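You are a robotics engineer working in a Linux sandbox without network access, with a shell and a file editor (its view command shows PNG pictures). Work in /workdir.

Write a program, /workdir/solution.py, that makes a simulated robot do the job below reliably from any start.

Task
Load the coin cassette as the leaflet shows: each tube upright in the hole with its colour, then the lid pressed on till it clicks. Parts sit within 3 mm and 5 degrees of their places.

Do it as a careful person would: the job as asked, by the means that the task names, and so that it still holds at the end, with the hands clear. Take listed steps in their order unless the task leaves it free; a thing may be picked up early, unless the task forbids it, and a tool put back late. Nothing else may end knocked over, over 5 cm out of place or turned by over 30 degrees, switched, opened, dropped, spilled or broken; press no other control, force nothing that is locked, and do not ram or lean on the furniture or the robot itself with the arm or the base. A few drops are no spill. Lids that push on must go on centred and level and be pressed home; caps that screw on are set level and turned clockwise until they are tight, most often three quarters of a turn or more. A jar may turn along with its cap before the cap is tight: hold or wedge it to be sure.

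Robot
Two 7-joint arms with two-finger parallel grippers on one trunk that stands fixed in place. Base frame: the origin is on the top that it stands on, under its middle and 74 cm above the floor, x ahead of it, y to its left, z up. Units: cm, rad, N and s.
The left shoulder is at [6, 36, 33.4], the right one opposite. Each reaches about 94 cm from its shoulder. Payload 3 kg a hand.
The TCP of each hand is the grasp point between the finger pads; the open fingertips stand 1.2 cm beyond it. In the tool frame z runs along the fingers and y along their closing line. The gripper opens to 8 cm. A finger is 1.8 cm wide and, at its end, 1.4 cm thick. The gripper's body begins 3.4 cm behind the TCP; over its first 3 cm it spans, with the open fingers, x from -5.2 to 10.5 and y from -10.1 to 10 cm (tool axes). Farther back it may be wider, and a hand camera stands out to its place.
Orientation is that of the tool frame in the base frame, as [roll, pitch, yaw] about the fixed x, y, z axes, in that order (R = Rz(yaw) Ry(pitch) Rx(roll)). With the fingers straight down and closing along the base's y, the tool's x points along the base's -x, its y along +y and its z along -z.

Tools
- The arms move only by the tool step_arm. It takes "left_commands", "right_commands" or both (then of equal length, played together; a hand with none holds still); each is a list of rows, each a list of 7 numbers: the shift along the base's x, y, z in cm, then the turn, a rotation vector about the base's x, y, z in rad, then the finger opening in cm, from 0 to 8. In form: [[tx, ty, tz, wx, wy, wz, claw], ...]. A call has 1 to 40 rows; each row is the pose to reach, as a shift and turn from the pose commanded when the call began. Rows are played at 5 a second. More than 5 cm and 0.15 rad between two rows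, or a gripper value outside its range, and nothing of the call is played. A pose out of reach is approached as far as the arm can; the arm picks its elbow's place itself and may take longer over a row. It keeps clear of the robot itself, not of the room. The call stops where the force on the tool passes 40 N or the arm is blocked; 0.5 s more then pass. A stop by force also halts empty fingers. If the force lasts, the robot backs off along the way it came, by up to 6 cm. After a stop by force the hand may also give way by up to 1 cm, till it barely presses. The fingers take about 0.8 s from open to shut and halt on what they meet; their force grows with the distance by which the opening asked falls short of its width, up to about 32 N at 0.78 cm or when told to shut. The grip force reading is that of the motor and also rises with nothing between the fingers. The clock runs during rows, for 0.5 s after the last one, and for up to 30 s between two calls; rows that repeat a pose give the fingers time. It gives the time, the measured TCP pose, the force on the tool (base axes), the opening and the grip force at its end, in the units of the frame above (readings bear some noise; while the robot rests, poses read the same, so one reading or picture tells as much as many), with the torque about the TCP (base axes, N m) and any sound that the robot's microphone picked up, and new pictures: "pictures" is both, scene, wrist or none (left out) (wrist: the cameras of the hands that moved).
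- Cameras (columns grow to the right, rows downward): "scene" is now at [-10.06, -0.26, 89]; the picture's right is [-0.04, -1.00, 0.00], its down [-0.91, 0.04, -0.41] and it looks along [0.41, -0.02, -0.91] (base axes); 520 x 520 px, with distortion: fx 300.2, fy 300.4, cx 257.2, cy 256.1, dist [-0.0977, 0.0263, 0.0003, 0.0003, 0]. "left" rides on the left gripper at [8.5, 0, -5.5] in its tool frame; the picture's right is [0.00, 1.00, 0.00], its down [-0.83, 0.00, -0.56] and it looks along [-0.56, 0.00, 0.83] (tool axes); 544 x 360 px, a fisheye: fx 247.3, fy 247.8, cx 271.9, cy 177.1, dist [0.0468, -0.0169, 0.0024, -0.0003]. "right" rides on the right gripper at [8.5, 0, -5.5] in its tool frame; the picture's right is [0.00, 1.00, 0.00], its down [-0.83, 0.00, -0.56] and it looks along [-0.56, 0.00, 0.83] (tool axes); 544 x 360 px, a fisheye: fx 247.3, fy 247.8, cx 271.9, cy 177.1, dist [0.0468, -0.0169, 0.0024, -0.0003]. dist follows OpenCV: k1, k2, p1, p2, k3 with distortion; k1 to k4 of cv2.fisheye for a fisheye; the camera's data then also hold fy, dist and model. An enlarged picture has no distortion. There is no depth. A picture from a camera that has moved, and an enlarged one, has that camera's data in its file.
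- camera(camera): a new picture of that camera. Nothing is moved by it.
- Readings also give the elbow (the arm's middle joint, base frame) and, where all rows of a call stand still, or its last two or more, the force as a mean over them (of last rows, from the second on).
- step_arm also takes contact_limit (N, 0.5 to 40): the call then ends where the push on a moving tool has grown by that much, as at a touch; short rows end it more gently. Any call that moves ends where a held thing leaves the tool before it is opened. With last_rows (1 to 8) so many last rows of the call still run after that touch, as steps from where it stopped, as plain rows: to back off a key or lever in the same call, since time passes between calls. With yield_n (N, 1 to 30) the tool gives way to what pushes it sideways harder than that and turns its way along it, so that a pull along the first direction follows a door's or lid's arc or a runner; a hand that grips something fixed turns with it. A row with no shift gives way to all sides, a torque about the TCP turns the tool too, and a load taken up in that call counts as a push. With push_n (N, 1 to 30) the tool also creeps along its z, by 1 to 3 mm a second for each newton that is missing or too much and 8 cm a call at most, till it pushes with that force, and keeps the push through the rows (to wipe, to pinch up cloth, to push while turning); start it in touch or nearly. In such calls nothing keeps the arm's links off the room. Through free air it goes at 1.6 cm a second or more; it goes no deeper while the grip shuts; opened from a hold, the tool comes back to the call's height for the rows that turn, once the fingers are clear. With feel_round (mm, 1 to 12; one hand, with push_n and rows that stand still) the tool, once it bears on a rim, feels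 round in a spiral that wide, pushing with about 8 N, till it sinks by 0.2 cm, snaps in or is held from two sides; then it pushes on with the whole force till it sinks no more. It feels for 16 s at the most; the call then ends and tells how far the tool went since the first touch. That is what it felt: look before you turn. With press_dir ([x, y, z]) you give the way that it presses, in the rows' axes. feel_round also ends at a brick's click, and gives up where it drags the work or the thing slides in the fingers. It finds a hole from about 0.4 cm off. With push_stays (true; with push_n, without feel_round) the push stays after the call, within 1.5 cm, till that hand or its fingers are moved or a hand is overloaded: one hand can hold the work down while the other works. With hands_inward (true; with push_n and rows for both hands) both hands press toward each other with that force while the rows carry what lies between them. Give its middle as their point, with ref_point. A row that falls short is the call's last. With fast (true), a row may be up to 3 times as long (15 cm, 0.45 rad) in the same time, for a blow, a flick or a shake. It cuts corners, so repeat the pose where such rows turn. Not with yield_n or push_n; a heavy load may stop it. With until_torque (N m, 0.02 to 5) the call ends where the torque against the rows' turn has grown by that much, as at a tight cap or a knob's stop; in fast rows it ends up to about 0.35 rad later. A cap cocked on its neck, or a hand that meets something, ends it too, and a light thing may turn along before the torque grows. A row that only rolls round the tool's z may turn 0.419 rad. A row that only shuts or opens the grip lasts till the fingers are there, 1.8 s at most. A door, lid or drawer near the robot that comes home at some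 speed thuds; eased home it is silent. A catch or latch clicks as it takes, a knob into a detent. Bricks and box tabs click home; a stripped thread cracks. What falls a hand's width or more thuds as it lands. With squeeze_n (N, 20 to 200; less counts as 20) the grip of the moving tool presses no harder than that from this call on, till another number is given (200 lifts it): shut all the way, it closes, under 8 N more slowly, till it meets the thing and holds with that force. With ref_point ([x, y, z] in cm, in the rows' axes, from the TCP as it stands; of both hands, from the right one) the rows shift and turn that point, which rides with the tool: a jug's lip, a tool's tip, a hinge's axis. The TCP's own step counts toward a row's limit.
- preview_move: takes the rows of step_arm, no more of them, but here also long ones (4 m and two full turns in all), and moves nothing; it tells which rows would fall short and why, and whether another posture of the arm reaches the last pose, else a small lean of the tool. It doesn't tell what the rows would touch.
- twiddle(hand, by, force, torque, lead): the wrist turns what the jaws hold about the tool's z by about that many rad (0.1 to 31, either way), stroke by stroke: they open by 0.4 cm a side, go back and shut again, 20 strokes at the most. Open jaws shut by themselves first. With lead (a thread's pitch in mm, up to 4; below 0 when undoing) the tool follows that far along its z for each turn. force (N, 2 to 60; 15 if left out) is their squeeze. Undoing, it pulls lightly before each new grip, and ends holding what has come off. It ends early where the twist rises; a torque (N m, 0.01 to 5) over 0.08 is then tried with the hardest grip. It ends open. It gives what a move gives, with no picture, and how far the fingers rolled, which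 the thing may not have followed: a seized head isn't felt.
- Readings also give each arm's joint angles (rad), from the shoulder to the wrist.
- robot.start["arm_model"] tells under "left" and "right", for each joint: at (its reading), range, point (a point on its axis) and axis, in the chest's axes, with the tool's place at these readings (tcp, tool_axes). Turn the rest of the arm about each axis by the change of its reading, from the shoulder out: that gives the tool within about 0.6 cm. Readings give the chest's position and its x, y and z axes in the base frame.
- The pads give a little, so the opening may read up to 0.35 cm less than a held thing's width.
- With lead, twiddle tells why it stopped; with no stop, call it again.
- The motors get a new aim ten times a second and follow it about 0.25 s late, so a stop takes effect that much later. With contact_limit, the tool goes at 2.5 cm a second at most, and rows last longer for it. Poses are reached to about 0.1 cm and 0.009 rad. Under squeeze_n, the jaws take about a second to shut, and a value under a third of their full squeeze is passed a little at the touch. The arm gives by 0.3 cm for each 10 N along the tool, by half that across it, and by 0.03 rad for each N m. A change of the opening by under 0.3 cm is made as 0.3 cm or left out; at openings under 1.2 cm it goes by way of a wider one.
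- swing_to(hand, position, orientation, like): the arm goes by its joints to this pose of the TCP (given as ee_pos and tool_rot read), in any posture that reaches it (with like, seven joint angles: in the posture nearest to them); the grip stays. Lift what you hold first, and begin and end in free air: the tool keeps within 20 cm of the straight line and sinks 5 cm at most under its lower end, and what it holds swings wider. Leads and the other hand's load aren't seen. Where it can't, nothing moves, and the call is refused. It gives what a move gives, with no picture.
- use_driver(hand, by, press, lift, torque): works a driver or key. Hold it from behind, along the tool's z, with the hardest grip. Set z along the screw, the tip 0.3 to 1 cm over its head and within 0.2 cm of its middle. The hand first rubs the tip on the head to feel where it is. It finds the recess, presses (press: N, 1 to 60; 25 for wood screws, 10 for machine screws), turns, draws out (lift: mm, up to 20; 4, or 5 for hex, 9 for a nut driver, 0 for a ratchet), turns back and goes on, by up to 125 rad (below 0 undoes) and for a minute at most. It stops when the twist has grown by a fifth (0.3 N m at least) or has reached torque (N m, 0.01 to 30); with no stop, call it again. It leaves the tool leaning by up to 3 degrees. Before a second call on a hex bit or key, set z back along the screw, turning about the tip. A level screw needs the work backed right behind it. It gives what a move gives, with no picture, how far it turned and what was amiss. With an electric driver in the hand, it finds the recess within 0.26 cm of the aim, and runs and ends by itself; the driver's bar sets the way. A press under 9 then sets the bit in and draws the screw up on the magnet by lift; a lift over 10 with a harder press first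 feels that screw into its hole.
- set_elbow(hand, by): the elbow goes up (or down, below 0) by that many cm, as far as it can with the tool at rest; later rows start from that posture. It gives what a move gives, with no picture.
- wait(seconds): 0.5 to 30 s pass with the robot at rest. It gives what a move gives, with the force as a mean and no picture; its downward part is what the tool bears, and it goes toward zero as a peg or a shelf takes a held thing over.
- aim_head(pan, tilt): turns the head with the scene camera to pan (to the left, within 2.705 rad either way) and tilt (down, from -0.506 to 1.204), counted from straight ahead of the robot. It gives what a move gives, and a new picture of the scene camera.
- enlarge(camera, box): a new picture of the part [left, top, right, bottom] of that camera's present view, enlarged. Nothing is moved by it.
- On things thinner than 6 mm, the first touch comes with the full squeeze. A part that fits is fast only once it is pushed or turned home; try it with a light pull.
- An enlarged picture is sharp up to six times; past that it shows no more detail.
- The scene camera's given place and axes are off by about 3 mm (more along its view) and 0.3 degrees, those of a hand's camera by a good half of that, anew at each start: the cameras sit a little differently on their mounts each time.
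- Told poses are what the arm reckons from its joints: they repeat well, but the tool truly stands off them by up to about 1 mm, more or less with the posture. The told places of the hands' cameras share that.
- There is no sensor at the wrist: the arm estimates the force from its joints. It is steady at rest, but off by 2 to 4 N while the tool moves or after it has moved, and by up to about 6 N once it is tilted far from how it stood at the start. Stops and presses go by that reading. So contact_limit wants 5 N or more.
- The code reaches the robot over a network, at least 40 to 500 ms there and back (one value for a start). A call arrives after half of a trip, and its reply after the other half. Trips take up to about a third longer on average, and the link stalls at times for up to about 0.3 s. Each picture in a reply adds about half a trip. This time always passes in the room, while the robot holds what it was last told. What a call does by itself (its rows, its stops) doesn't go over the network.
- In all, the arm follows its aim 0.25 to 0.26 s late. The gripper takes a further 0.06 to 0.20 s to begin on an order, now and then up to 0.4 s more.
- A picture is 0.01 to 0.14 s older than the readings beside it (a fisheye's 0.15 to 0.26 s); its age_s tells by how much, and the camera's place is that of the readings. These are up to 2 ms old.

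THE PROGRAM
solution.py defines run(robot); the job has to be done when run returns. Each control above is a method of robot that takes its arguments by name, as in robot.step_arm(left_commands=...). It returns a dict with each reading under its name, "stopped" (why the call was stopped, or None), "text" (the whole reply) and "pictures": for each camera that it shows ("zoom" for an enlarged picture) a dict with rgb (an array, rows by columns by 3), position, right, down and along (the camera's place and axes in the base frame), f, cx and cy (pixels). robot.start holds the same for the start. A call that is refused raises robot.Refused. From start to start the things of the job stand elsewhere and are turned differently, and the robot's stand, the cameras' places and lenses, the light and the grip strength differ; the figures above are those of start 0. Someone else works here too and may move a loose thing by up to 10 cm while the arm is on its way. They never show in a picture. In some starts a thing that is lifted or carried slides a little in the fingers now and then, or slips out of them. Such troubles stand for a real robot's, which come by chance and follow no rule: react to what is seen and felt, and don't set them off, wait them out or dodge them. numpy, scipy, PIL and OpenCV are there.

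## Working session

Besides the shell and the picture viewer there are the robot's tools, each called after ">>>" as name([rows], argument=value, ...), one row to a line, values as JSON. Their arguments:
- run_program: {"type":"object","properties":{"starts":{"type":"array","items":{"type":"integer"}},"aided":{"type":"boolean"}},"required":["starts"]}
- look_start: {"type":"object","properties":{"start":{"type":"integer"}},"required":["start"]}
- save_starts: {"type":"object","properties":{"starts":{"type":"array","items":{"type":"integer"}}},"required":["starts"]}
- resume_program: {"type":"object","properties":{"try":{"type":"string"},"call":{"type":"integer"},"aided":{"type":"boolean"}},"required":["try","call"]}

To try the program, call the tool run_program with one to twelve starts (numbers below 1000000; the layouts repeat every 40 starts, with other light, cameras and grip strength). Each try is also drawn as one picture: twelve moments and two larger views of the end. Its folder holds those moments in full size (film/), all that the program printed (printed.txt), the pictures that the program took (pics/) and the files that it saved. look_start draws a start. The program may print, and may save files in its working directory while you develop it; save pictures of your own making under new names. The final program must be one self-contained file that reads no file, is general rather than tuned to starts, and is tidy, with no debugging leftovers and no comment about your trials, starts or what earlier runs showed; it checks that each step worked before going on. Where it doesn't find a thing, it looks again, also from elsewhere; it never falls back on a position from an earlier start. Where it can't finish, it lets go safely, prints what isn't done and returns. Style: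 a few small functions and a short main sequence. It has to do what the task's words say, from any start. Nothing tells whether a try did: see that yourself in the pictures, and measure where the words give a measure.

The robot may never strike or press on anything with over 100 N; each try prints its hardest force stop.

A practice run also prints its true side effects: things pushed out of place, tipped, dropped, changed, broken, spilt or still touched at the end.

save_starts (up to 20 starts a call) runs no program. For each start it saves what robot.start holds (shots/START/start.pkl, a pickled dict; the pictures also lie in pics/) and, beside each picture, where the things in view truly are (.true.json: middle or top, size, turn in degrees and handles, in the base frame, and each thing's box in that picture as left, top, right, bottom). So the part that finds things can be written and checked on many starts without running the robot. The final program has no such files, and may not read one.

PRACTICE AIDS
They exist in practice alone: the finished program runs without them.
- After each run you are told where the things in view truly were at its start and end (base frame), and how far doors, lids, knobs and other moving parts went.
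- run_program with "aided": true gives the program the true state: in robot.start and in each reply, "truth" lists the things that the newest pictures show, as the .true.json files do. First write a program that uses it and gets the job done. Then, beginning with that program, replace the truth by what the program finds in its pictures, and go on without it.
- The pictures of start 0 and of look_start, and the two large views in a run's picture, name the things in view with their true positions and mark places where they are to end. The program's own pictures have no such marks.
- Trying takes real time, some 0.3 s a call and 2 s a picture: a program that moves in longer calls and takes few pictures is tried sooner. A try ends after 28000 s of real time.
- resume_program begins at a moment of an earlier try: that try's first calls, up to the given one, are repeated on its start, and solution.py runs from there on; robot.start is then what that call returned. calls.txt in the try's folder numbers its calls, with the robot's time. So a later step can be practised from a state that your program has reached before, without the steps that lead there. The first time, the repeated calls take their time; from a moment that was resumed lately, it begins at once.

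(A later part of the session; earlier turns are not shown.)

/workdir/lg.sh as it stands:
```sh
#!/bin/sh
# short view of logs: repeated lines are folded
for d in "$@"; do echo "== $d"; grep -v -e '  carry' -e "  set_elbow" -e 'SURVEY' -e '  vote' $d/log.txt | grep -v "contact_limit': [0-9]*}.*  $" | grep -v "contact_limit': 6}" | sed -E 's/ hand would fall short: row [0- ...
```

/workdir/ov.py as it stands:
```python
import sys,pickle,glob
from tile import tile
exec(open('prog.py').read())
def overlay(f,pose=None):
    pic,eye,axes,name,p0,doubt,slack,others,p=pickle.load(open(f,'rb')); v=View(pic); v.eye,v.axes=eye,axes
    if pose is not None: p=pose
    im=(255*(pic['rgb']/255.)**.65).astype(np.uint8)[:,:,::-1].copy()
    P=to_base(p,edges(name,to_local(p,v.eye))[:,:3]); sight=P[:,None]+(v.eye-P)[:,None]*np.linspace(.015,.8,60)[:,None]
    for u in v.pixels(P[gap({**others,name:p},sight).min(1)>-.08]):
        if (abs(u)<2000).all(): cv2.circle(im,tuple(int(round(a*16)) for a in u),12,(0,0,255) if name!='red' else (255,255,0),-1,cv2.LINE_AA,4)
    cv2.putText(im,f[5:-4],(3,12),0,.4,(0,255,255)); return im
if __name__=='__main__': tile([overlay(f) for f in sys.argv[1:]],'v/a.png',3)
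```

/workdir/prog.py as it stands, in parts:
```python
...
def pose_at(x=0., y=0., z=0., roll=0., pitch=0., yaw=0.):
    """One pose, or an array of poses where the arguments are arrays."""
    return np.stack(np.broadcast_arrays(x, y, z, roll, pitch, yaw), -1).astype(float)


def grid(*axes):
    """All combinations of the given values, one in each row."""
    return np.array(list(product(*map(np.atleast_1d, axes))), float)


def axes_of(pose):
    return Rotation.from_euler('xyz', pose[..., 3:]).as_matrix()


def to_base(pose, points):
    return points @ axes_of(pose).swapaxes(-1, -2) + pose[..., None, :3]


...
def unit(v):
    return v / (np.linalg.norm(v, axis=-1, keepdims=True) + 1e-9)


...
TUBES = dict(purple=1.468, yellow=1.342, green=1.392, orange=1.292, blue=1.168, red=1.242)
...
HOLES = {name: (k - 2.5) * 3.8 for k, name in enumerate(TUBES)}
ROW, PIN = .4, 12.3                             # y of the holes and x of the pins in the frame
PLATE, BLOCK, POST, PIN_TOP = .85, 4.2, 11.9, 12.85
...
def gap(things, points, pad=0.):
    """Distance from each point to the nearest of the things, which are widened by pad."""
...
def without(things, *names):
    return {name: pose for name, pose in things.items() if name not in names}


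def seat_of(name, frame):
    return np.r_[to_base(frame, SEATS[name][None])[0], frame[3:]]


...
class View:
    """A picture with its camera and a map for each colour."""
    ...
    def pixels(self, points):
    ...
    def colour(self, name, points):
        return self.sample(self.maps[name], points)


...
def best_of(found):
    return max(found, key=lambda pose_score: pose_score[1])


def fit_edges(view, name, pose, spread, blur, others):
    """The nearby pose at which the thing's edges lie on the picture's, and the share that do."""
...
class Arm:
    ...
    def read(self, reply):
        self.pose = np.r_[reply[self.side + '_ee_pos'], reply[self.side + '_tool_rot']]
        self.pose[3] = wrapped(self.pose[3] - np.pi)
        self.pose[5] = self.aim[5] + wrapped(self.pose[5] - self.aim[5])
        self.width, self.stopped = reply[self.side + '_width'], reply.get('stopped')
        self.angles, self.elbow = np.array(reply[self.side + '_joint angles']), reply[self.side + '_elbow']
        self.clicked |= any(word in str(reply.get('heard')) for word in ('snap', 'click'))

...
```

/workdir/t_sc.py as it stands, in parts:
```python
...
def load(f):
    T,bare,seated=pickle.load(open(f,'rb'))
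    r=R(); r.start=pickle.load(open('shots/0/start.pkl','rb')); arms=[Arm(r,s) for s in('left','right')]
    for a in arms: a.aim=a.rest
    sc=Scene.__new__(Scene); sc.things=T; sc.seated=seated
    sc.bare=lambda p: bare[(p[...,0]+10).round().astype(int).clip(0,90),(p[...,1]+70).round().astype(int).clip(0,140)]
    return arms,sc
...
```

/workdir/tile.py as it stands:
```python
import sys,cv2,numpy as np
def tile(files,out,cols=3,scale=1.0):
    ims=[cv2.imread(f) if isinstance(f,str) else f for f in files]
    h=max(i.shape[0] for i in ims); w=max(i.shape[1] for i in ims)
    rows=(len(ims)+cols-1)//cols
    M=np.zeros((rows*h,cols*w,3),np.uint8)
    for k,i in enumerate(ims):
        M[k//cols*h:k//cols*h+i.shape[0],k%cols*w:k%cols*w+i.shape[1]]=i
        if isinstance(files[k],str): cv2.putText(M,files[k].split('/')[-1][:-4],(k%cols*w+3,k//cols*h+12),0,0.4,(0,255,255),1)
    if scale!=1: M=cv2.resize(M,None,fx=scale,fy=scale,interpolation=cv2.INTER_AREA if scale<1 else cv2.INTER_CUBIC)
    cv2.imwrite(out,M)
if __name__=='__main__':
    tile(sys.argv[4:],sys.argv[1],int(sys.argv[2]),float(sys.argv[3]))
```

>>> run_program(starts=[61,62,63,65,67,69])

```text
start 61: the program ran to its end; ended at 800 s after 375 calls; force stops 0; side effects: none; picture: runs/029_start61/film.png
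truly, at the start (base frame, cm): cassette frame middle [34.6, -11.2, 6.4], turned -87.0 degrees; two euro tube middle [49.7, -40.7, 5.3], turned -61.0 degrees; one euro tube middle [31.9, 12.6, 5.3], turned -103.0 degrees; fifty cent tube middle [45.3, -21.6, 5.3], turned 143.0 degrees; twenty cent tube middle [44.1, 14.1, 6.0], turned -35.0 degrees; ten cent tube middle [35.5, -34.0, 6.0], turned -78.0 degrees; five cent tube middle [42.0, 18.4, 6.0], turned -46.0 degrees; cassette lid middle [14.3, -9.0, 0.8], turned -90.0 degrees; leaflet middle [62.4, -8.0, 13.3], turned -89.0 degrees; tube stand middle [42.0, 18.4, 1.4], turned -63.0 degrees
truly, at the end (base frame, cm): cassette frame middle [34.6, -11.2, 6.4], turned -87.0 degrees; two euro tube middle [34.4, -1.7, 6.5], turned -118.0 degrees; one euro tube middle [34.7, -5.5, 6.5], turned -70.0 degrees; fifty cent tube middle [34.8, -9.3, 6.5], turned 84.0 degrees; twenty cent tube middle [35.0, -13.1, 6.5], turned -62.0 degrees; ten cent tube middle [35.2, -16.9, 6.5], turned -31.0 degrees; five cent tube middle [35.5, -20.7, 6.5], turned -166.0 degrees; cassette lid middle [35.0, -11.2, 12.7], turned -87.0 degrees
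stopped in row 5 (left hand): the held thing left the tool; the commanded pose is now the measured one
stopped in row 5 (left hand): the held thing left the tool; the commanded pose is now the measured one
done

start 62: the program ran to its end; ended at 611 s after 390 calls; force stops 0; side effects: none; picture: runs/029_start62/film.png
truly, at the start (base frame, cm): cassette frame middle [36.7, 10.0, 6.4], turned -77.0 degrees; two euro tube middle [43.0, -20.1, 5.3], turned 64.0 degrees; one euro tube middle [28.4, 47.2, 5.3], turned -160.0 degrees; fifty cent tube middle [18.4, -2.0, 5.3], turned 98.0 degrees; twenty cent tube middle [40.8, 34.5, 6.0], turned -42.0 degrees; ten cent tube middle [31.9, -11.6, 6.0], turned -116.0 degrees; five cent tube middle [39.1, 39.0, 6.0], turned -53.0 degrees; cassette lid middle [12.6, 17.2, 0.8], turned 60.0 degrees; leaflet middle [57.2, 9.5, 13.3], turned -91.0 degrees; tube stand middle [39.1, 39.0, 1.4], turned -70.0 degrees; tube stand middle [30.5, -16.2, 1.4], turned -107.0 degrees
truly, at the end (base frame, cm): cassette frame middle [36.7, 10.0, 6.4], turned -77.0 degrees; two euro tube middle [35.0, 19.4, 6.5], turned -14.0 degrees; one euro tube middle [35.8, 15.7, 6.5], turned 154.0 degrees; fifty cent tube middle [36.7, 12.0, 6.5], turned -113.0 degrees; twenty cent tube middle [37.6, 8.3, 6.5], turned -44.0 degrees; ten cent tube middle [38.4, 4.6, 6.5], turned -27.0 degrees; five cent tube middle [39.3, 0.9, 6.5], turned -85.0 degrees; cassette lid middle [37.1, 10.1, 12.7], turned -77.0 degrees
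done

start 63: the program ran to its end; ended at 1392 s after 785 calls; force stops 0; side effects: none; picture: runs/029_start63/film.png
truly, at the start (base frame, cm): cassette frame middle [38.7, -12.1, 6.4], turned -70.0 degrees; two euro tube middle [24.5, -35.6, 5.3], turned 23.0 degrees; one euro tube middle [41.4, 27.0, 5.3], turned 163.0 degrees; fifty cent tube middle [18.8, -39.0, 5.3], turned -85.0 degrees; twenty cent tube middle [25.7, 9.2, 6.0], turned -68.0 degrees; ten cent tube middle [33.7, -34.1, 6.0], turned -79.0 degrees; five cent tube middle [26.2, 13.9, 6.0], turned -79.0 degrees; cassette lid middle [17.3, -10.3, 0.8], turned 82.0 degrees; leaflet middle [60.1, -14.7, 13.3], turned -87.0 degrees; tube stand middle [26.2, 13.9, 1.4], turned -96.0 degrees; tube stand middle [35.4, -38.6, 1.4], turned -70.0 degrees
truly, at the end (base frame, cm): cassette frame middle [38.7, -12.1, 6.4], turned -70.0 degrees; two euro tube middle [35.8, -3.1, 6.5], turned -103.0 degrees; one euro tube middle [37.1, -6.6, 6.5], turned 108.0 degrees; fifty cent tube middle [38.3, -10.2, 6.5], turned -81.0 degrees; twenty cent tube middle [39.7, -13.8, 6.5], turned -63.0 degrees; ten cent tube middle [41.0, -17.3, 6.5], turned -60.0 degrees; five cent tube middle [42.3, -20.9, 6.5], turned 60.0 degrees; cassette lid middle [39.0, -12.0, 12.7], turned 110.0 degrees
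stopped in row 5 (left hand): the held thing left the tool; the commanded pose is now the measured one
lid: something is in the way of the fingers
done

start 65: the program ran to its end; ended at 924 s after 575 calls; force stops 0; side effects: none; picture: runs/029_start65/film.png
truly, at the start (base frame, cm): cassette frame middle [38.9, -7.2, 6.4], turned -77.0 degrees; two euro tube middle [47.5, -25.5, 5.3], turned 39.0 degrees; one euro tube middle [18.2, 26.9, 5.3], turned 37.0 degrees; fifty cent tube middle [27.9, -44.2, 1.4], turned 154.0 degrees; twenty cent tube middle [18.2, 6.7, 6.0], turned -101.0 degrees; ten cent tube middle [33.8, -26.7, 6.0], turned -99.0 degrees; five cent tube middle [21.2, 10.4, 6.0], turned -112.0 degrees; cassette lid middle [21.0, -21.5, 0.8], turned -69.0 degrees; leaflet middle [62.2, -3.1, 13.3], turned -90.0 degrees
truly, at the end (base frame, cm): cassette frame middle [37.6, 1.9, 6.4], turned -77.0 degrees; two euro tube middle [35.9, 11.3, 6.5], turned 76.0 degrees; one euro tube middle [36.7, 7.5, 6.5], turned 79.0 degrees; fifty cent tube middle [37.5, 3.9, 6.5], turned 53.0 degrees; twenty cent tube middle [38.5, 0.1, 6.5], turned 137.0 degrees; ten cent tube middle [39.3, -3.6, 6.5], turned 48.0 degrees; five cent tube middle [40.1, -7.3, 6.5], turned 171.0 degrees; cassette lid middle [38.0, 2.0, 12.7], turned -77.0 degrees
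purple: it does not go into its place
done

start 67: the program ran to its end; ended at 674 s after 388 calls; force stops 0; side effects: none; picture: runs/029_start67/film.png
truly, at the start (base frame, cm): cassette frame middle [30.2, -14.0, 6.4], turned -90.0 degrees; two euro tube middle [40.7, -29.5, 5.3], turned -101.0 degrees; one euro tube middle [23.6, 24.8, 5.3], turned 71.0 degrees; twenty cent tube middle [40.2, 7.2, 6.0], turned -31.0 degrees; ten cent tube middle [33.0, -38.8, 6.0], turned -98.0 degrees; five cent tube middle [37.7, 11.3, 6.0], turned -42.0 degrees; cassette lid middle [15.1, -10.6, 0.8], turned -115.0 degrees; leaflet middle [56.7, -15.6, 13.3], turned -92.0 degrees; tube stand middle [37.7, 11.3, 1.4], turned -59.0 degrees; tube stand middle [33.1, -43.6, 1.4], turned -89.0 degrees
truly, at the end (base frame, cm): cassette frame middle [30.2, -14.0, 6.4], turned -90.0 degrees; two euro tube middle [30.5, -4.4, 6.5], turned 34.0 degrees; one euro tube middle [30.5, -8.3, 6.5], turned 146.0 degrees; fifty cent tube middle [30.6, -12.1, 6.5], turned 22.0 degrees; twenty cent tube middle [30.5, -15.9, 6.5], turned 89.0 degrees; ten cent tube middle [30.5, -19.7, 6.5], turned 22.0 degrees; five cent tube middle [30.6, -23.5, 6.5], turned 48.0 degrees; cassette lid middle [30.6, -14.0, 12.7], turned -90.0 degrees
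the left hand fell short
done

start 69: the program ran to its end; ended at 1720 s after 953 calls; force stops 0; side effects: none; picture: runs/029_start69/film.png
truly, at the start (base frame, cm): cassette frame middle [33.8, -15.0, 6.4], turned -74.0 degrees; two euro tube middle [12.3, -22.2, 5.3], turned 179.0 degrees; one euro tube middle [22.3, 2.8, 5.3], turned 145.0 degrees; fifty cent tube middle [38.7, -39.9, 5.3], turned -15.0 degrees; twenty cent tube middle [37.4, 5.3, 6.0], turned -58.0 degrees; ten cent tube middle [18.4, -35.6, 6.0], turned -77.0 degrees; five cent tube middle [37.1, 10.0, 6.0], turned -69.0 degrees; cassette lid middle [19.7, -15.4, 0.8], turned -90.0 degrees; leaflet middle [56.3, -12.2, 13.3], turned -84.0 degrees; tube stand middle [37.1, 10.0, 1.4], turned -86.0 degrees; masking tape middle [60.8, -63.0, 1.3], turned -90.0 degrees
truly, at the end (base frame, cm): cassette frame middle [33.7, -15.0, 6.4], turned -73.0 degrees; two euro tube middle [31.4, -5.8, 6.5], turned 133.0 degrees; one euro tube middle [32.5, -9.4, 6.5], turned -108.0 degrees; fifty cent tube middle [33.5, -13.0, 6.5], turned 16.0 degrees; twenty cent tube middle [34.6, -16.6, 6.5], turned -15.0 degrees; ten cent tube middle [35.7, -20.3, 6.5], turned -151.0 degrees; five cent tube middle [36.8, -24.0, 6.5], turned -175.0 degrees; cassette lid middle [34.1, -14.8, 12.7], turned -73.0 degrees
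stopped in row 7 (right hand): the held thing left the tool; the commanded pose is now the measured one
stopped in row 6 (right hand): the held thing left the tool; the commanded pose is now the measured one
stopped in row 14 (left hand): the held thing left the tool; the commanded pose is now the measured one
stopped in row 5 (left hand): the held thing left the tool; the commanded pose is now the measured one
purple: no way to reach it
purple: it does not go into its place
stopped in row 31 (left hand): the held thing left the tool; the commanded pose is now the measured one
stopped in row 18 (left hand): the held thing left the tool; the commanded pose is now the measured one
stopped in row 6 (left hand): the held thing left the tool; the commanded pose is now the measured one
done
```

```bash
cd /workdir && W=175 ./lg.sh runs/029_start65 | grep -v swing_to | head -36; W=175 ./lg.sh runs/029_start67 | grep -B4 -A5 'fell short'; W=175 ./lg.sh runs/029_start69 | grep -v 'swing_to.*] $' | head -70; grep -h 'swing_to.*stopped' runs/02[789]*/log.txt | cut -c1-200
```

```text
== runs/029_start65
[24] PLAN purple right grip [ 0. 0. -3.05 0. 0. 0. ] top 23 SEAT 
[37] fit frame [39.389, -7.229, 0.0, 0.0, 0.0, 4.938] -> [39.359, -6.218, -0.003, -0.002, -0.0, 4.936] q [0.42, 0.38] col 0.29
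[43] step right {'push_n': 12, 'press_dir': [0, 0, -1], 'feel_round': 3} [38.26, 3.22, 12.62] F [-1.6, 2.1, 1.0] w 2.92 
[46] fit frame [39.359, -6.218, -0.003, -0.002, -0.0, 4.936] -> [39.123, -5.428, -0.003, -0.004, -0.002, 4.934] q [0.59, 0.42] col 0.30
[52] step right {'push_n': 12, 'press_dir': [0, 0, -1], 'feel_round': 3} [37.53, 3.79, 12.28] F [4.3, -0.7, 3.4] w 2.92 
[55] fit frame [39.123, -5.428, -0.003, -0.004, -0.002, 4.934] -> [39.137, -5.474, 0.013, -0.008, -0.003, 4.935] q [0.46, 0.6] col 0.25
[61] step right {'push_n': 12, 'press_dir': [0, 0, -1], 'feel_round': 3} [37.36, 4.59, 12.2] F [-0.4, -2.0, 4.7] w 2.88 
[64] fit frame [39.137, -5.474, 0.013, -0.008, -0.003, 4.935] -> [39.091, -5.446, 0.03, -0.011, -0.004, 4.937] q [0.44, 0.59] col 0.25
[70] step right {'push_n': 12, 'press_dir': [0, 0, -1], 'feel_round': 3} [37.87, 4.08, 12.27] F [-1.6, 0.0, -4.6] w 2.88 it sank and bears again, or is held from two sides; th
[72] RETRY purple: it does not go into its place
[112] PLAN purple left grip [ 0. 0. -3.05 0. 0. 0. ] top 15 SEAT 
[164] PLAN yellow left grip [-2.66 0. -0.71 0. 1.31 0. ] top 14 STAND [39. 30. 3.14]
[169] fit yellow [18.326, 26.863, 5.25, 0.0, 0.0, 3.142] -> [18.327, 26.766, 5.28, 0.0, 0.0, 3.142] q [0.7, 0.7] col 0.12
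[202] PLAN yellow right grip [ 0. 0. -3.05 0. 0. 0. ] top 15 SEAT 
[268] PLAN green right grip [ 1. 0. -1.77 0. 2.44 0. ] top 8 LAY [ 51. -39. 1.57]
[300] PLAN green right grip [ 1.49 -0. -2.34 0. -0.7 0. ] top 14 STAND [ 51. -36. 3.67]
[336] PLAN green right grip [ 0. 0. -3.05 0. 0. 0. ] top 15 SEAT 
[377] PLAN orange right grip [ 0. 0. -3.05 0. 0. 0. ] top 15 SEAT 
[416] PLAN blue left grip [ 0. 0. -3.05 0. 0. 0. ] top 15 SEAT 
[457] PLAN red right grip [ 0. 0. -3.05 0. 0. 0. ] top 15 SEAT 
[511] PLAN lid right grip [ 2.97 0. -2.86 0. 0.52 0. ] top 18 STAND [45. 30. 6.28]
[548] PLAN lid left grip [ 0. 0. -0.7 0. 0. 0. ] top 19 SEAT 
[561] fit lid [0.0, 0.0, -0.7, 0.0, 0.0, 0.0] -> [-0.039, 0.142, -0.733, 0.0, 0.008, -0.0] q [0.68, 0.68, 0.71] col 0.39
[566] step left {'contact_limit': 22} [38.14, 1.87, 13.34] F [-3.7, -0.5, 4.1] w 4.14 the force on the tool changed by as much as was asked; the snap
[575] END
[271] PLAN red left grip [ 0. 0. -3.05 0. 0. 0. ] top 15 SEAT 
[304] PLAN lid left grip [ 0. 0. -0.7 0. 0. 0. ] top 19 SEAT 
[318] fit lid [0.0, 0.0, -0.7, 0.0, 0.0, 0.0] -> [0.027, 0.047, -0.826, 0.0, -0.001, 0.002] q [0.69, 0.69, 0.69] col 0.20
[324] step left {'contact_limit': 30} [30.61, -14.35, 13.13] F [-5.2, 6.4, 26.4] w 4.16 snap
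[326] RETRY the left hand fell short
[359] PLAN lid left grip [ 0. 0. -0.65 0. 0. 0. ] top 19 SEAT 
[368] step left {} [30.57, -14.26, 17.94] F [0.9, 0.9, -2.0] w 4.16 pop
[372] fit lid [0.0, 0.0, -0.65, 0.0, 0.0, 0.0] -> [-0.028, 0.056, -0.765, -0.001, 0.006, 0.004] q [0.54, 0.69, 0.69] col 0.18
[377] step left {'contact_limit': 22} [30.56, -14.17, 13.25] F [-0.9, -0.8, -3.3] w 4.16 the force on the tool changed by as much as was asked; the snap
[384] swing_to left 0 [1.29, 30.71, 65.3] [-0.9, -0.5, -0.0, 2.3, 0.1, 1.4, -2.5] 
== runs/029_start69
[36] PLAN purple right grip [-2.49 -0. -1.16 0. 1.13 0. ] top 23 STAND [ 48. -45. 1.57]
[47] step right {} [12.3, -22.52, 22.99] F [1.1, -2.2, -3.0] w 0.0 the held thing left the tool
[47] RETRY the held thing left the tool
[105] PLAN purple right grip [-1.94 -0. 0.57 0. -1.13 0. ] top 15 LAY [42. 30. 6.28]
[116] step right {} [13.04, -13.15, 14.2] F [0.5, 2.3, -0.3] w 0.0 the held thing left the tool
[116] RETRY the held thing left the tool
[159] preview right would meet the robot's body; short by 6.0 cm and 0.262 rad
   +3 more
[166] PLAN purple left grip [-2.6 -0. -0.93 0. 1.31 0. ] top 18 STAND [48. 30. 0.52]
[178] step left {} [47.83, 29.88, 18.09] F [0.1, 0.0, -0.5] w 0.0 the held thing left the tool
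[178] RETRY the held thing left the tool
[215] PLAN purple right grip [-2.6 -0. -0.93 0. 1.31 0. ] top 14 STAND [48. 27. 6.28]
[253] PLAN purple left grip [ 0. 0. -3.05 0. 0. 0. ] top 23 SEAT 
[292] PLAN yellow right grip [ 0. 0. -3.05 0. 0. 0. ] top 15 SEAT 
[333] PLAN green right grip [ 0. 0. -3.05 0. 0. 0. ] top 18 SEAT 
[372] PLAN orange left grip [ 0. 0. -3.05 0. 0. 0. ] top 15 SEAT 
[381] step left {} [37.29, 4.99, 14.99] F [-1.7, 0.0, 0.2] w 0.0 the held thing left the tool
[381] RETRY the held thing left the tool
[413] PLAN orange left grip [ 0. 0. -3.05 0. 0. 0. ] top 15 SEAT 
[442] RETRY purple: no way to reach it
[467] PLAN purple right grip [ 0. 0. -3.05 0. 0. 0. ] top 32 SEAT 
[470] fit purple [31.507, -5.214, 6.45, 0.0, 0.0, 5.498] -> [31.668, -5.596, 6.179, 0.0, 0.0, 5.498] q [0.54, 0.72] col 0.50
[480] fit frame [33.957, -14.259, 0.0, 0.0, 0.0, 1.868] -> [33.579, -14.907, -0.076, -0.002, -0.0, 1.865] q [0.4, 0.37] col 0.24
[486] step right {'push_n': 12, 'press_dir': [0, 0, -1], 'feel_round': 3} [35.97, -23.98, 12.58] F [1.8, 2.1, 4.4] w 2.88 
[489] fit frame [33.579, -14.907, -0.076, -0.002, -0.0, 1.865] -> [33.6, -14.908, -0.127, -0.002, -0.001, 1.863] q [0.41, 0.43] col 0.23
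[495] step right {'push_n': 12, 'press_dir': [0, 0, -1], 'feel_round': 3} [35.95, -23.94, 12.54] F [0.8, 0.1, 2.5] w 2.88 
[498] fit frame [33.6, -14.908, -0.127, -0.002, -0.001, 1.863] -> [33.606, -14.935, -0.127, -0.003, -0.001, 1.862] q [0.42, 0.43] col 0.25
[504] step right {'push_n': 12, 'press_dir': [0, 0, -1], 'feel_round': 3} [36.12, -23.97, 12.51] F [0.3, 1.2, 3.2] w 2.88 
[507] fit frame [33.606, -14.935, -0.127, -0.003, -0.001, 1.862] -> [33.617, -14.898, -0.15, -0.004, -0.002, 1.861] q [0.41, 0.42] col 0.24
[513] step right {'push_n': 12, 'press_dir': [0, 0, -1], 'feel_round': 3} [35.91, -23.96, 12.48] F [2.6, 3.1, 0.7] w 2.88 
[515] RETRY purple: it does not go into its place
[558] PLAN purple right grip [ 0. 0. -3.05 0. 0. 0. ] top 18 SEAT 
[608] PLAN blue right grip [-2.66 0. -0.71 0. 1.31 0. ] top 15 STAND [ 39. -42. 2.09]
[611] fit blue [18.335, -35.36, 5.95, 0.0, 0.0, 2.88] -> [18.036, -35.626, 5.946, 0.0, 0.0, 2.88] q [0.42, 0.82] col 0.07
[643] PLAN blue right grip [ 0. 0. -3.05 0. 0. 0. ] top 18 SEAT 
[685] PLAN red left grip [ 0. 0. -3.05 0. 0. 0. ] top 15 SEAT 
[696] step left {} [22.03, 8.08, 14.93] F [2.2, 0.4, 1.1] w 0.0 the held thing left the tool
[696] RETRY the held thing left the tool
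[742] PLAN red left grip [-2.54 0. -1.15 0. 1.31 0. ] top 14 STAND [48. 27. 0.52]
[752] step left {} [44.02, 24.05, 13.65] F [0.3, -0.6, 0.3] w 0.0 the held thing left the tool
[752] RETRY the held thing left the tool
[797] PLAN red left grip [-2.54 -0. -1.15 0. 1.31 0. ] top 14 STAND [48. 27. 0.52]
[807] step left {} [49.11, 25.94, 9.44] F [1.3, 0.3, 0.8] w 0.0 the held thing left the tool
[807] RETRY the held thing left the tool
[852] PLAN red left grip [-2.54 0. -1.15 0. 1.31 0. ] top 14 STAND [51. 27. 0.52]
[887] PLAN red left grip [ 0. 0. -3.05 0. 0. 0. ] top 15 SEAT 
[924] PLAN lid left grip [ 0. 0. -0.7 0. 0. 0. ] top 19 SEAT 
[939] fit lid [0.0, 0.0, -0.7, 0.0, 0.0, 0.0] -> [0.059, 0.181, -0.886, -0.0, -0.001, -0.001] q [0.52, 0.72, 0.58] col 0.42
[944] step left {'contact_limit': 22} [34.21, -15.08, 13.38] F [0.7, -1.4, 3.6] w 4.18 the force on the tool changed by as much as was asked; the snap
[953] END
[226 580s]   swing_to left 0 [15.2, 47.4, 62.6] [-1.5, 0.4, 1.5, 2.1, -1.1, 2.1, -2.3] stopped (left hand): the arm was blocked (hand on something outside); the commanded pose i
```

```bash
cd /workdir && awk -F'[][ ]' '$2>=317 && $2<=330' runs/029_start67/log.txt | sed -E 's/ +/ /g' | cut -c1-300; grep -h "contact_limit': [23][20]" runs/02[6789]*/log.txt | sed -E 's/ +/ /g; s/\([a-z]* hand\): the force on the tool changed by as much as was asked; the//' | cut -c1-200;  grep SURVEY runs/029_start69/log.txt | cut -c1-110
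```

```text
[317 620s] fit frame [30.178, -14.018, 0.0, 0.0, 0.0, 4.719] -> [30.205, -14.226, -0.21, 0.002, -0.0, 4.715] q [0.63, 0.63] col 1.04
[318 622s] fit lid [0.0, 0.0, -0.7, 0.0, 0.0, 0.0] -> [0.027, 0.047, -0.826, 0.0, -0.001, 0.002] q [0.69, 0.69, 0.69] col 0.20
[322 631s] step left {'contact_limit': 8} [30.61, -14.35, 13.47] F [-0.5, 1.0, 0.5] w 4.16 stopped in row 21 (left hand): the force on the tool changed by as much as was asked; the 
[323 637s] step left {'contact_limit': 22} [30.65, -14.35, 13.47] F [-2.2, 1.5, 0.8] w 4.16 stopped in row 18 (left hand): the force on the tool changed by as much as was asked; the 
[324 647s] step left {'contact_limit': 30} [30.61, -14.35, 13.13] F [-5.2, 6.4, 26.4] w 4.16 snap
[326 650s] RETRY the left hand fell short
[508 1046s] step left {'contact_limit': 22} [41.56, -1.39, 13.32] F [0.8, 0.0, 1.8] w 4.17 stopped in row 18  snap
[478 1321s] step left {'contact_limit': 22} [37.59, -7.07, 13.44] F [-2.6, 0.1, 2.4] w 4.14 stopped in row 19  
[479 1329s] step left {'contact_limit': 30} [37.54, -7.04, 13.31] F [-1.2, -1.8, 0.5] w 4.14 stopped in row 26  snap
[491 1137s] step left {'contact_limit': 22} [24.71, -14.63, 13.32] F [-0.1, 5.9, -1.0] w 4.18 stopped in row 24  snap
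[420 835s] step left {'contact_limit': 22} [45.4, 0.44, 13.33] F [-0.5, -1.3, 1.7] w 4.16 stopped in row 20  snap
[1079 2680s] step left {'contact_limit': 22} [23.68, -18.02, 13.37] F [1.7, 0.2, 2.9] w 4.14 stopped in row 20  snap
[870 1776s] step left {'contact_limit': 22} [35.28, -9.2, 13.39] F [1.7, 0.9, 2.1] w 4.14 stopped in row 18  snap
[333 780s] step right {'contact_limit': 22} [40.29, -9.09, 13.44] F [-1.7, 3.9, -3.7] w 4.14 stopped in row 19  snap
[281 774s] step left {'contact_limit': 22} [37.75, 2.34, 13.5] F [-0.4, 0.4, 1.7] w 4.17 stopped in row 12  
[282 782s] step left {'contact_limit': 30} [37.73, 2.29, 13.1] F [2.7, 0.8, 1.2] w 4.17 stopped in row 28  snap
[486 1051s] step right {'contact_limit': 22} [34.36, -6.85, 14.09] F [3.8, 3.6, -0.3] w 4.12 stopped in row 15  snap
[380 874s] step right {'contact_limit': 22} [41.27, -1.03, 13.4] F [0.9, -0.2, -1.1] w 4.16 stopped in row 18  snap
[285 682s] step left {'contact_limit': 22} [41.58, 0.03, 13.39] F [0.9, 0.1, -1.8] w 4.17 stopped in row 20  snap
[411 924s] step right {'contact_limit': 22} [37.71, 9.99, 13.37] F [-1.2, 2.1, -1.9] w 4.16 stopped in row 18  snap
[364 740s] step right {'contact_limit': 22} [37.51, 9.62, 13.33] F [-0.9, -0.2, 2.0] w 4.15 stopped in row 18  snap
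[371 794s] step left {'contact_limit': 22} [38.34, -11.67, 13.35] F [1.6, -3.8, -2.3] w 4.18 stopped in row 22  snap
[436 892s] step left {'contact_limit': 22} [34.62, -16.59, 13.38] F [-0.7, -2.4, -0.5] w 4.17 stopped in row 19  snap
[694 1434s] step left {'contact_limit': 22} [36.49, -8.95, 13.87] F [-0.4, 0.0, 1.6] w 4.18 stopped in row 20  snap
[425 883s] step left {'contact_limit': 22} [38.78, -6.84, 13.34] F [-1.2, -0.3, 2.0] w 4.16 stopped in row 20  snap
[366 866s] step left {'contact_limit': 22} [34.94, -11.11, 13.37] F [1.6, -0.4, -3.2] w 4.16 stopped in row 19  snap
[381 720s] step right {'contact_limit': 22} [37.1, 10.11, 13.28] F [0.3, 0.4, 1.4] w 4.18 stopped in row 18  snap
[776 1620s] step left {'contact_limit': 22} [39.03, -11.95, 13.33] F [-0.3, -0.6, 3.1] w 4.16 stopped in row 18  snap
[566 1054s] step left {'contact_limit': 22} [38.14, 1.87, 13.34] F [-3.7, -0.5, 4.1] w 4.14 stopped in row 14  snap
[323 637s] step left {'contact_limit': 22} [30.65, -14.35, 13.47] F [-2.2, 1.5, 0.8] w 4.16 stopped in row 18  
[324 647s] step left {'contact_limit': 30} [30.61, -14.35, 13.13] F [-5.2, 6.4, 26.4] w 4.16 snap
[377 819s] step left {'contact_limit': 22} [30.56, -14.17, 13.25] F [-0.9, -0.8, -3.3] w 4.16 stopped in row 21  snap
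[944 1971s] step left {'contact_limit': 22} [34.21, -15.08, 13.38] F [0.7, -1.4, 3.6] w 4.18 stopped in row 18  snap
[13 57s] SURVEY 4 leaflet 3.69 (47.0,-13.0,0.0 p0 y5); frame 3.90 (34.0,-14.7,0.0 p0 y286); tape 1.00 (61.1,-6
[70 177s] SURVEY 8 leaflet 7.78 (47.0,-12.9,0.0 p0 y5); frame 7.37 (34.0,-14.8,0.0 p0 y286); tape 1.58 (60.1,-
[139 355s] SURVEY 8 leaflet 8.06 (47.0,-12.9,0.0 p0 y6); frame 7.50 (34.0,-14.8,0.0 p0 y286); tape 1.48 (60.2,
[199 524s] SURVEY 8 leaflet 8.06 (47.0,-13.0,0.0 p0 y5); frame 7.43 (34.0,-14.8,0.0 p0 y286); tape 1.63 (60.2,
[242 613s] SURVEY 4 leaflet 3.70 (47.0,-12.8,0.0 p0 y6); frame 3.81 (34.0,-14.8,0.0 p0 y286); tape 0.98 (61.1,
[281 681s] SURVEY 4 leaflet 3.72 (47.0,-12.8,0.0 p0 y6); frame 3.76 (34.0,-14.8,0.0 p0 y286); tape 1.01 (61.1,
[322 772s] SURVEY 4 leaflet 3.72 (47.1,-13.1,0.0 p0 y6); frame 3.73 (34.0,-14.8,0.0 p0 y286); tape 1.00 (61.1,
[361 833s] SURVEY 4 leaflet 3.74 (47.1,-13.0,0.0 p0 y6); frame 3.61 (34.0,-14.8,0.0 p0 y286); tape 1.01 (61.1,
[402 924s] SURVEY 8 leaflet 7.97 (47.0,-13.1,0.0 p0 y6); frame 6.79 (34.0,-14.8,0.0 p0 y286); tape 1.44 (60.2,
[442 995s] SURVEY 4 leaflet 3.73 (47.0,-12.9,0.0 p0 y6); frame 2.19 (65.6,2.6,0.0 p0 y75); tape 1.01 (61.1,-62
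[456 1084s] SURVEY 8 leaflet 7.86 (47.0,-12.9,0.0 p0 y6); frame 4.70 (34.0,-14.3,0.0 p0 y107); tape 1.55 (60.1
[547 1338s] SURVEY 8 leaflet 8.04 (46.9,-13.0,0.0 p0 y6); frame 6.57 (33.9,-14.8,0.0 p0 y287); tape 1.42 (60.2
[585 1401s] SURVEY 4 leaflet 3.71 (47.1,-13.0,0.0 p0 y6); frame 3.52 (33.8,-14.8,0.0 p0 y286); tape 1.01 (61.1
[632 1457s] SURVEY 4 leaflet 3.71 (47.0,-13.0,0.0 p0 y6); frame 3.46 (33.8,-14.8,0.0 p0 y286); tape 1.01 (61.0
[674 1520s] SURVEY 4 leaflet 3.71 (47.0,-13.0,0.0 p0 y6); frame 3.48 (33.8,-14.8,0.0 p0 y286); tape 1.01 (61.0
[719 1596s] SURVEY 8 leaflet 8.04 (46.9,-13.0,0.0 p0 y5); frame 6.66 (33.9,-14.8,0.0 p0 y286); tape 1.63 (60.2
[774 1689s] SURVEY 8 leaflet 7.88 (46.9,-13.0,0.0 p0 y6); frame 6.61 (33.9,-14.8,0.0 p0 y287); tape 1.45 (60.2
[829 1778s] SURVEY 8 leaflet 7.89 (47.0,-13.0,0.0 p0 y5); frame 6.72 (33.9,-14.8,0.0 p0 y287); tape 1.62 (60.2
[876 1852s] SURVEY 4 leaflet 3.71 (47.0,-12.9,0.0 p0 y6); frame 3.41 (33.8,-14.8,0.0 p0 y286); tape 0.99 (61.0
[916 1924s] SURVEY 4 leaflet 3.73 (47.0,-12.9,0.0 p0 y6); frame 3.35 (33.8,-14.8,0.0 p0 y286); tape 1.01 (61.1
[953 1995s] SURVEY 4 leaflet 3.60 (47.0,-12.9,0.0 p0 y5); frame 3.26 (33.8,-14.7,0.0 p0 y286); tape 0.98 (61.0
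```

```bash
cd /workdir && export OMP_NUM_THREADS=1; python ov.py runs/029_start65/fit_037_frame.pkl runs/029_start65/fit_046_frame.pkl runs/029_start69/fit_480_frame.pkl $(ls runs/029_start67/fit_*_frame.pkl | sed -n '1p;4p;7p')
```

```text
(no output)
```

View /workdir/v/a.png

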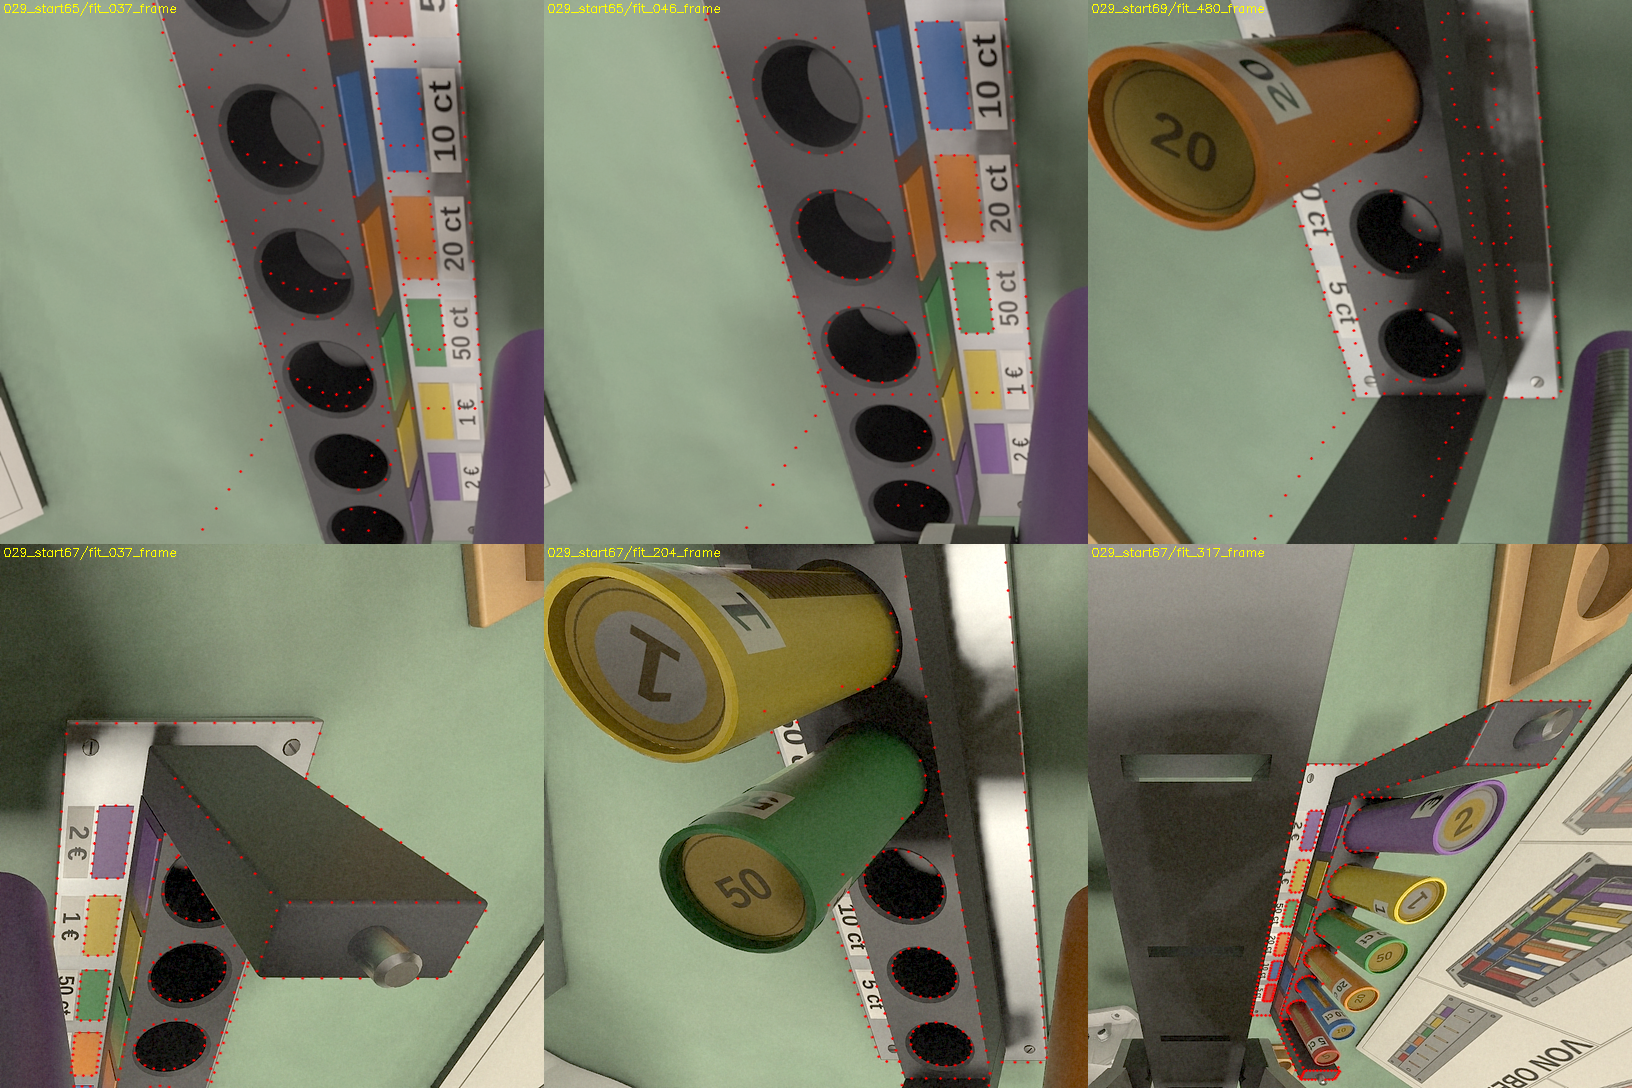

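```bash
cd /workdir && export OMP_NUM_THREADS=1; cat > t_frame.py <<'E'
import sys,pickle,glob
exec(open('prog.py').read())
np.set_printoptions(precision=2,suppress=True,linewidth=200)
def agreement(view,frame,others,seated):
    marks=[(n,grid((x-1,x,x+1),(-2.6,-2.1),PLATE)) for n,x in HOLES.items()]
    marks+=[('dark',grid(x,(0,.8),(6,8,10,11))) for x in (-PIN,PIN)]
    marks+=[(n,grid(HOLES[n],(ROW-.6,ROW+.6),(5.5,7,8.5))) for n in seated]
    out=[]
    for k,(c,p) in enumerate(marks):
        P=to_base(frame,p); d=unit(view.eye-P)
        sight=P[:,None]+d[:,None]*np.arange(.5 if k<6 else 4,12,.3)[:,None]
        o={**without(others,*seated),**{n:seat_of(n,frame) for n in seated if not(k>7 and n==c)},'frame':frame}
        shown=(gap(o,sight).min(1)>0)&(abs(view.pixels(P)/view.picture['rgb'].shape[1::-1]-.5)<.48).all(1)
        out+=list(view.colour(c,P[None])[0][shown])
    return np.mean(out) if out else -1,len(out)
R=[]
for f in sorted(glob.glob('runs/02[6-9]*/fit_*_frame.pkl')):
    pic,eye,axes,name,p0,doubt,slack,others,p=pickle.load(open(f,'rb')); v=View(pic)
    seated=[n for n in TUBES if n in others and np.linalg.norm(others[n][:3]-seat_of(n,p0)[:3])<1.5]
    a,n=agreement(v,p,others,seated); ax=pose_at(*axes_of(p)[:,0])
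    w=[agreement(v,p+k*3.8*ax,others,seated)[0] for k in(-2,-1,1,2)]
    R.append((a,n,max(w),f,len(seated)))
R.sort()
for r in R[:22]: print(r)
print(np.percentile([r[0] for r in R],(10,25,50)),np.percentile([r[2] for r in R],(50,75,90,95,100)),np.percentile([r[2] for r in R if r[4]==0],(50,75,90,95,100)),len(R))
E
timeout 500 python t_frame.py; grep -h 'fit frame' runs/02[6-9]*/log.txt | sed -E 's/.* q \[([0-9.]*), ([0-9.]*)\].*/\1 \2/' | awk '{print ($1>$2?$1:$2)}' | sort -n | head -30 | tr '\n' ' '
```

```text
(np.float32(0.13636363), 22, np.float32(0.7897786), 'runs/029_start65/fit_055_frame.pkl', 0)
(np.float32(0.13636364), 22, np.float32(0.53333336), 'runs/029_start65/fit_037_frame.pkl', 0)
(np.float32(0.13636364), 22, np.float32(0.8000014), 'runs/029_start65/fit_046_frame.pkl', 0)
(np.float32(0.15), 20, np.float32(0.78571427), 'runs/029_start65/fit_064_frame.pkl', 0)
(np.float32(0.16), 25, np.float32(0.0625), 'runs/029_start69/fit_480_frame.pkl', 1)
(np.float32(0.22222222), 27, np.float32(0.0625), 'runs/029_start69/fit_507_frame.pkl', 1)
(np.float32(0.22222222), 27, np.float32(0.06268515), 'runs/029_start69/fit_489_frame.pkl', 1)
(np.float32(0.23076923), 26, np.float32(0.06618683), 'runs/029_start69/fit_498_frame.pkl', 1)
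(np.float32(0.28511867), 79, np.float32(0.036852226), 'runs/026_start5/fit_485_frame.pkl', 6)
(np.float32(0.39940256), 38, np.float32(0.14330152), 'runs/029_start63/fit_605_frame.pkl', 4)
(np.float32(0.40703982), 34, np.float32(0.18979219), 'runs/027_start49/fit_167_frame.pkl', 1)
(np.float32(0.44149715), 40, np.float32(0.19551426), 'runs/027_start52/fit_233_frame.pkl', 3)
(np.float32(0.44742098), 42, np.float32(0.113911286), 'runs/027_start41/fit_075_frame.pkl', 1)
(np.float32(0.53330547), 28, np.float32(0.24015933), 'runs/027_start52/fit_037_frame.pkl', 0)
(np.float32(0.54749477), 14, np.float32(0.37499556), 'runs/026_start8/fit_630_frame.pkl', 4)
(np.float32(0.584822), 48, np.float32(0.07692308), 'runs/026_start8/fit_551_frame.pkl', 2)
(np.float32(0.58786607), 40, np.float32(0.13636364), 'runs/029_start61/fit_156_frame.pkl', 3)
(np.float32(0.5907214), 42, np.float32(0.044818204), 'runs/028_start55/fit_077_frame.pkl', 1)
(np.float32(0.59418), 42, np.float32(0.11111111), 'runs/026_start24/fit_215_frame.pkl', 1)
(np.float32(0.6014164), 42, np.float32(0.13636364), 'runs/029_start69/fit_426_frame.pkl', 3)
(np.float32(0.60584843), 48, np.float32(0.07648612), 'runs/028_start55/fit_162_frame.pkl', 2)
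(np.float32(0.60779065), 36, np.float32(0.16666667), 'runs/029_start61/fit_239_frame.pkl', 4)
[0.59 0.71 0.77] [0.12 0.18 0.23 0.41 0.8 ] [0.19 0.21 0.61 0.79 0.8 ] 174
0.4 0.42 0.42 0.43 0.43 0.52 0.55 0.56 0.59 0.59 0.59 0.6 0.6 0.6 0.61 0.61 0.61 0.61 0.62 0.62 0.62 0.62 0.62 0.62 0.62 0.63 0.63 0.63 0.63 0.63 
```

```bash
cd /workdir && export OMP_NUM_THREADS=1; cat > tmp.py <<'E'
import sys,pickle,glob
exec(open('prog.py').read())
np.set_printoptions(precision=3,suppress=True,linewidth=200)
def meas(view,name,guesses,doubt,slack,others):
    fits=[]
    for pose in guesses:
        for spread, blur in ((doubt / 2, 4), (doubt / 4 + slack, 2), (doubt / 8 + slack / 2, 1.3)):
            pose, quality = fit_edges(view, name, pose, spread, blur, others)
        fits.append((pose, quality))
    return best_of(fits),[round(float(f[1]),2) for f in fits]
for f in sorted(glob.glob('runs/02[6-9]*/fit_*_lid.pkl')):
    pic,eye,axes,name,p0,doubt,slack,others,p=pickle.load(open(f,'rb')); v=View(pic); v.eye,v.axes=eye,axes
    if len(others)>1: continue
    q0=fit_edges(v,name,p,doubt/1000,1.3,others)[1]
    if q0>.64: continue
    G=np.array([p0+pose_at(z=-z,pitch=t) for z in (0,.5,1) for t in (0,-.06,.06)])
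    (b,q),Q=meas(v,name,G,pose_at(.3,.15,.25,0,.03),slack,others)
    print(f[5:],p,round(q0,2),'->',b,round(q,2),Q,flush=True)
E
timeout 550 python tmp.py
```

```text
026_start5/fit_486_lid.pkl [-0.03   0.21  -1.047  0.001 -0.003 -0.003] 0.61 -> [-0.03   0.209 -1.05   0.    -0.003 -0.003] 0.61 [0.61, 0.61, 0.61, 0.61, 0.42, 0.49, 0.4, 0.41, 0.37]
027_start43/fit_480_lid.pkl [ 0.081  0.21  -1.488 -0.     0.01  -0.002] 0.41 -> [-0.058  0.112 -2.009 -0.    -0.013 -0.002] 0.71 [0.35, 0.35, 0.42, 0.42, 0.43, 0.38, 0.71, 0.6, 0.39]
027_start49/fit_374_lid.pkl [ 0.088  0.008 -1.062 -0.     0.001  0.   ] 0.57 -> [-0.002 -0.026 -1.139 -0.     0.008 -0.   ] 0.63 [0.58, 0.49, 0.44, 0.5, 0.5, 0.63, 0.45, 0.42, 0.44]
027_start51/fit_280_lid.pkl [-0.062  0.098 -0.808  0.001  0.014 -0.   ] 0.62 -> [-0.064  0.099 -0.842  0.001  0.004 -0.   ] 0.71 [0.71, 0.4, 0.62, 0.46, 0.46, 0.62, 0.42, 0.46, 0.34]
028_start54/fit_359_lid.pkl [ 0.024 -0.068 -1.19  -0.001  0.003  0.   ] 0.59 -> [ 0.025 -0.072 -1.191 -0.     0.003  0.   ] 0.58 [0.58, 0.45, 0.4, 0.58, 0.45, 0.58, 0.44, 0.44, 0.5]
029_start63/fit_771_lid.pkl [-0.01  -0.022 -0.628 -0.     0.013  0.001] 0.57 -> [-0.016 -0.024 -0.662 -0.     0.003  0.002] 0.68 [0.68, 0.41, 0.68, 0.41, 0.42, 0.53, 0.42, 0.34, 0.36]
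```

```bash
cd /workdir && export OMP_NUM_THREADS=1; cat > tmp.py <<'E'
from ov import *
f='runs/027_start43/fit_480_lid.pkl'
tile([overlay(f,np.array([-0.058,0.112,-2.009,0,-0.013,-0.002])),overlay('runs/027_start43/fit_385_frame.pkl'),overlay('runs/028_start54/fit_359_lid.pkl')],'v/a.png',3)
E
python tmp.py;  awk -F'[][ ]' '$2>=465 && $2<=490' runs/027_start43/log.txt | sed -E 's/ +/ /g' | cut -c1-250
```

```text
[467 1002s] PLAN lid right there [ 30. -66. 42. 0. 0.15 4.71] [ 47.91 -44.89 18. 0. 0. 4.18] [ 47.91 -44.89 14. 0. 0. 4.18] grip [ 0. 0. -0.7 0. 0. 0. ] top 19 SEAT 
[467 1002s] carry [ 47.91 -44.89 15. 0. 0. 4.18] [21.06 -4.39 18.9 0. 0. 4.5 ] [21.06 -4.39 18.9 0. 0. 4.5 ]
[470 1005s] fit lid [47.914, -44.89, 0.8, 0.0, 0.0, 4.184] -> [48.169, -44.87, 0.404, 0.0, 0.0, 4.186] q [0.87, 0.87] col 0.87
[473 1008s] step right {'contact_limit': 8} [48.21, -44.88, 1.49] F [0.2, -1.5, -0.5] w 6.56 
[478 1014s] step right {'contact_limit': 15} [21.02, -4.43, 18.89] F [0.7, -1.0, -1.4] w 4.11 
[479 1016s] fit frame [33.865, -7.169, 0.0, 0.0, 0.0, 4.498] -> [34.069, -7.011, -0.38, 0.0, 0.0, 4.493] q [0.58, 0.65] col 1.07
[480 1019s] fit lid [0.0, 0.0, -0.7, 0.0, 0.0, 0.0] -> [0.081, 0.21, -1.488, -0.0, 0.01, -0.002] q [0.35, 0.35, 0.41] col 0.53
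[484 1025s] step right {'contact_limit': 8} [34.3, -6.99, 15.16] F [0.1, -0.7, 0.1] w 4.11 stopped in row 15 (right hand): the force on the tool changed by as much as was asked; the 
[485 1047s] step right {'push_n': 10, 'press_dir': [0, 0, -1], 'feel_round': 3} [34.36, -6.88, 14.24] F [-0.9, 0.8, 6.6] w 4.12 
[486 1051s] step right {'contact_limit': 22} [34.36, -6.85, 14.09] F [3.8, 3.6, -0.3] w 4.12 stopped in row 15 (right hand): the force on the tool changed by as much as was asked; the snap
```

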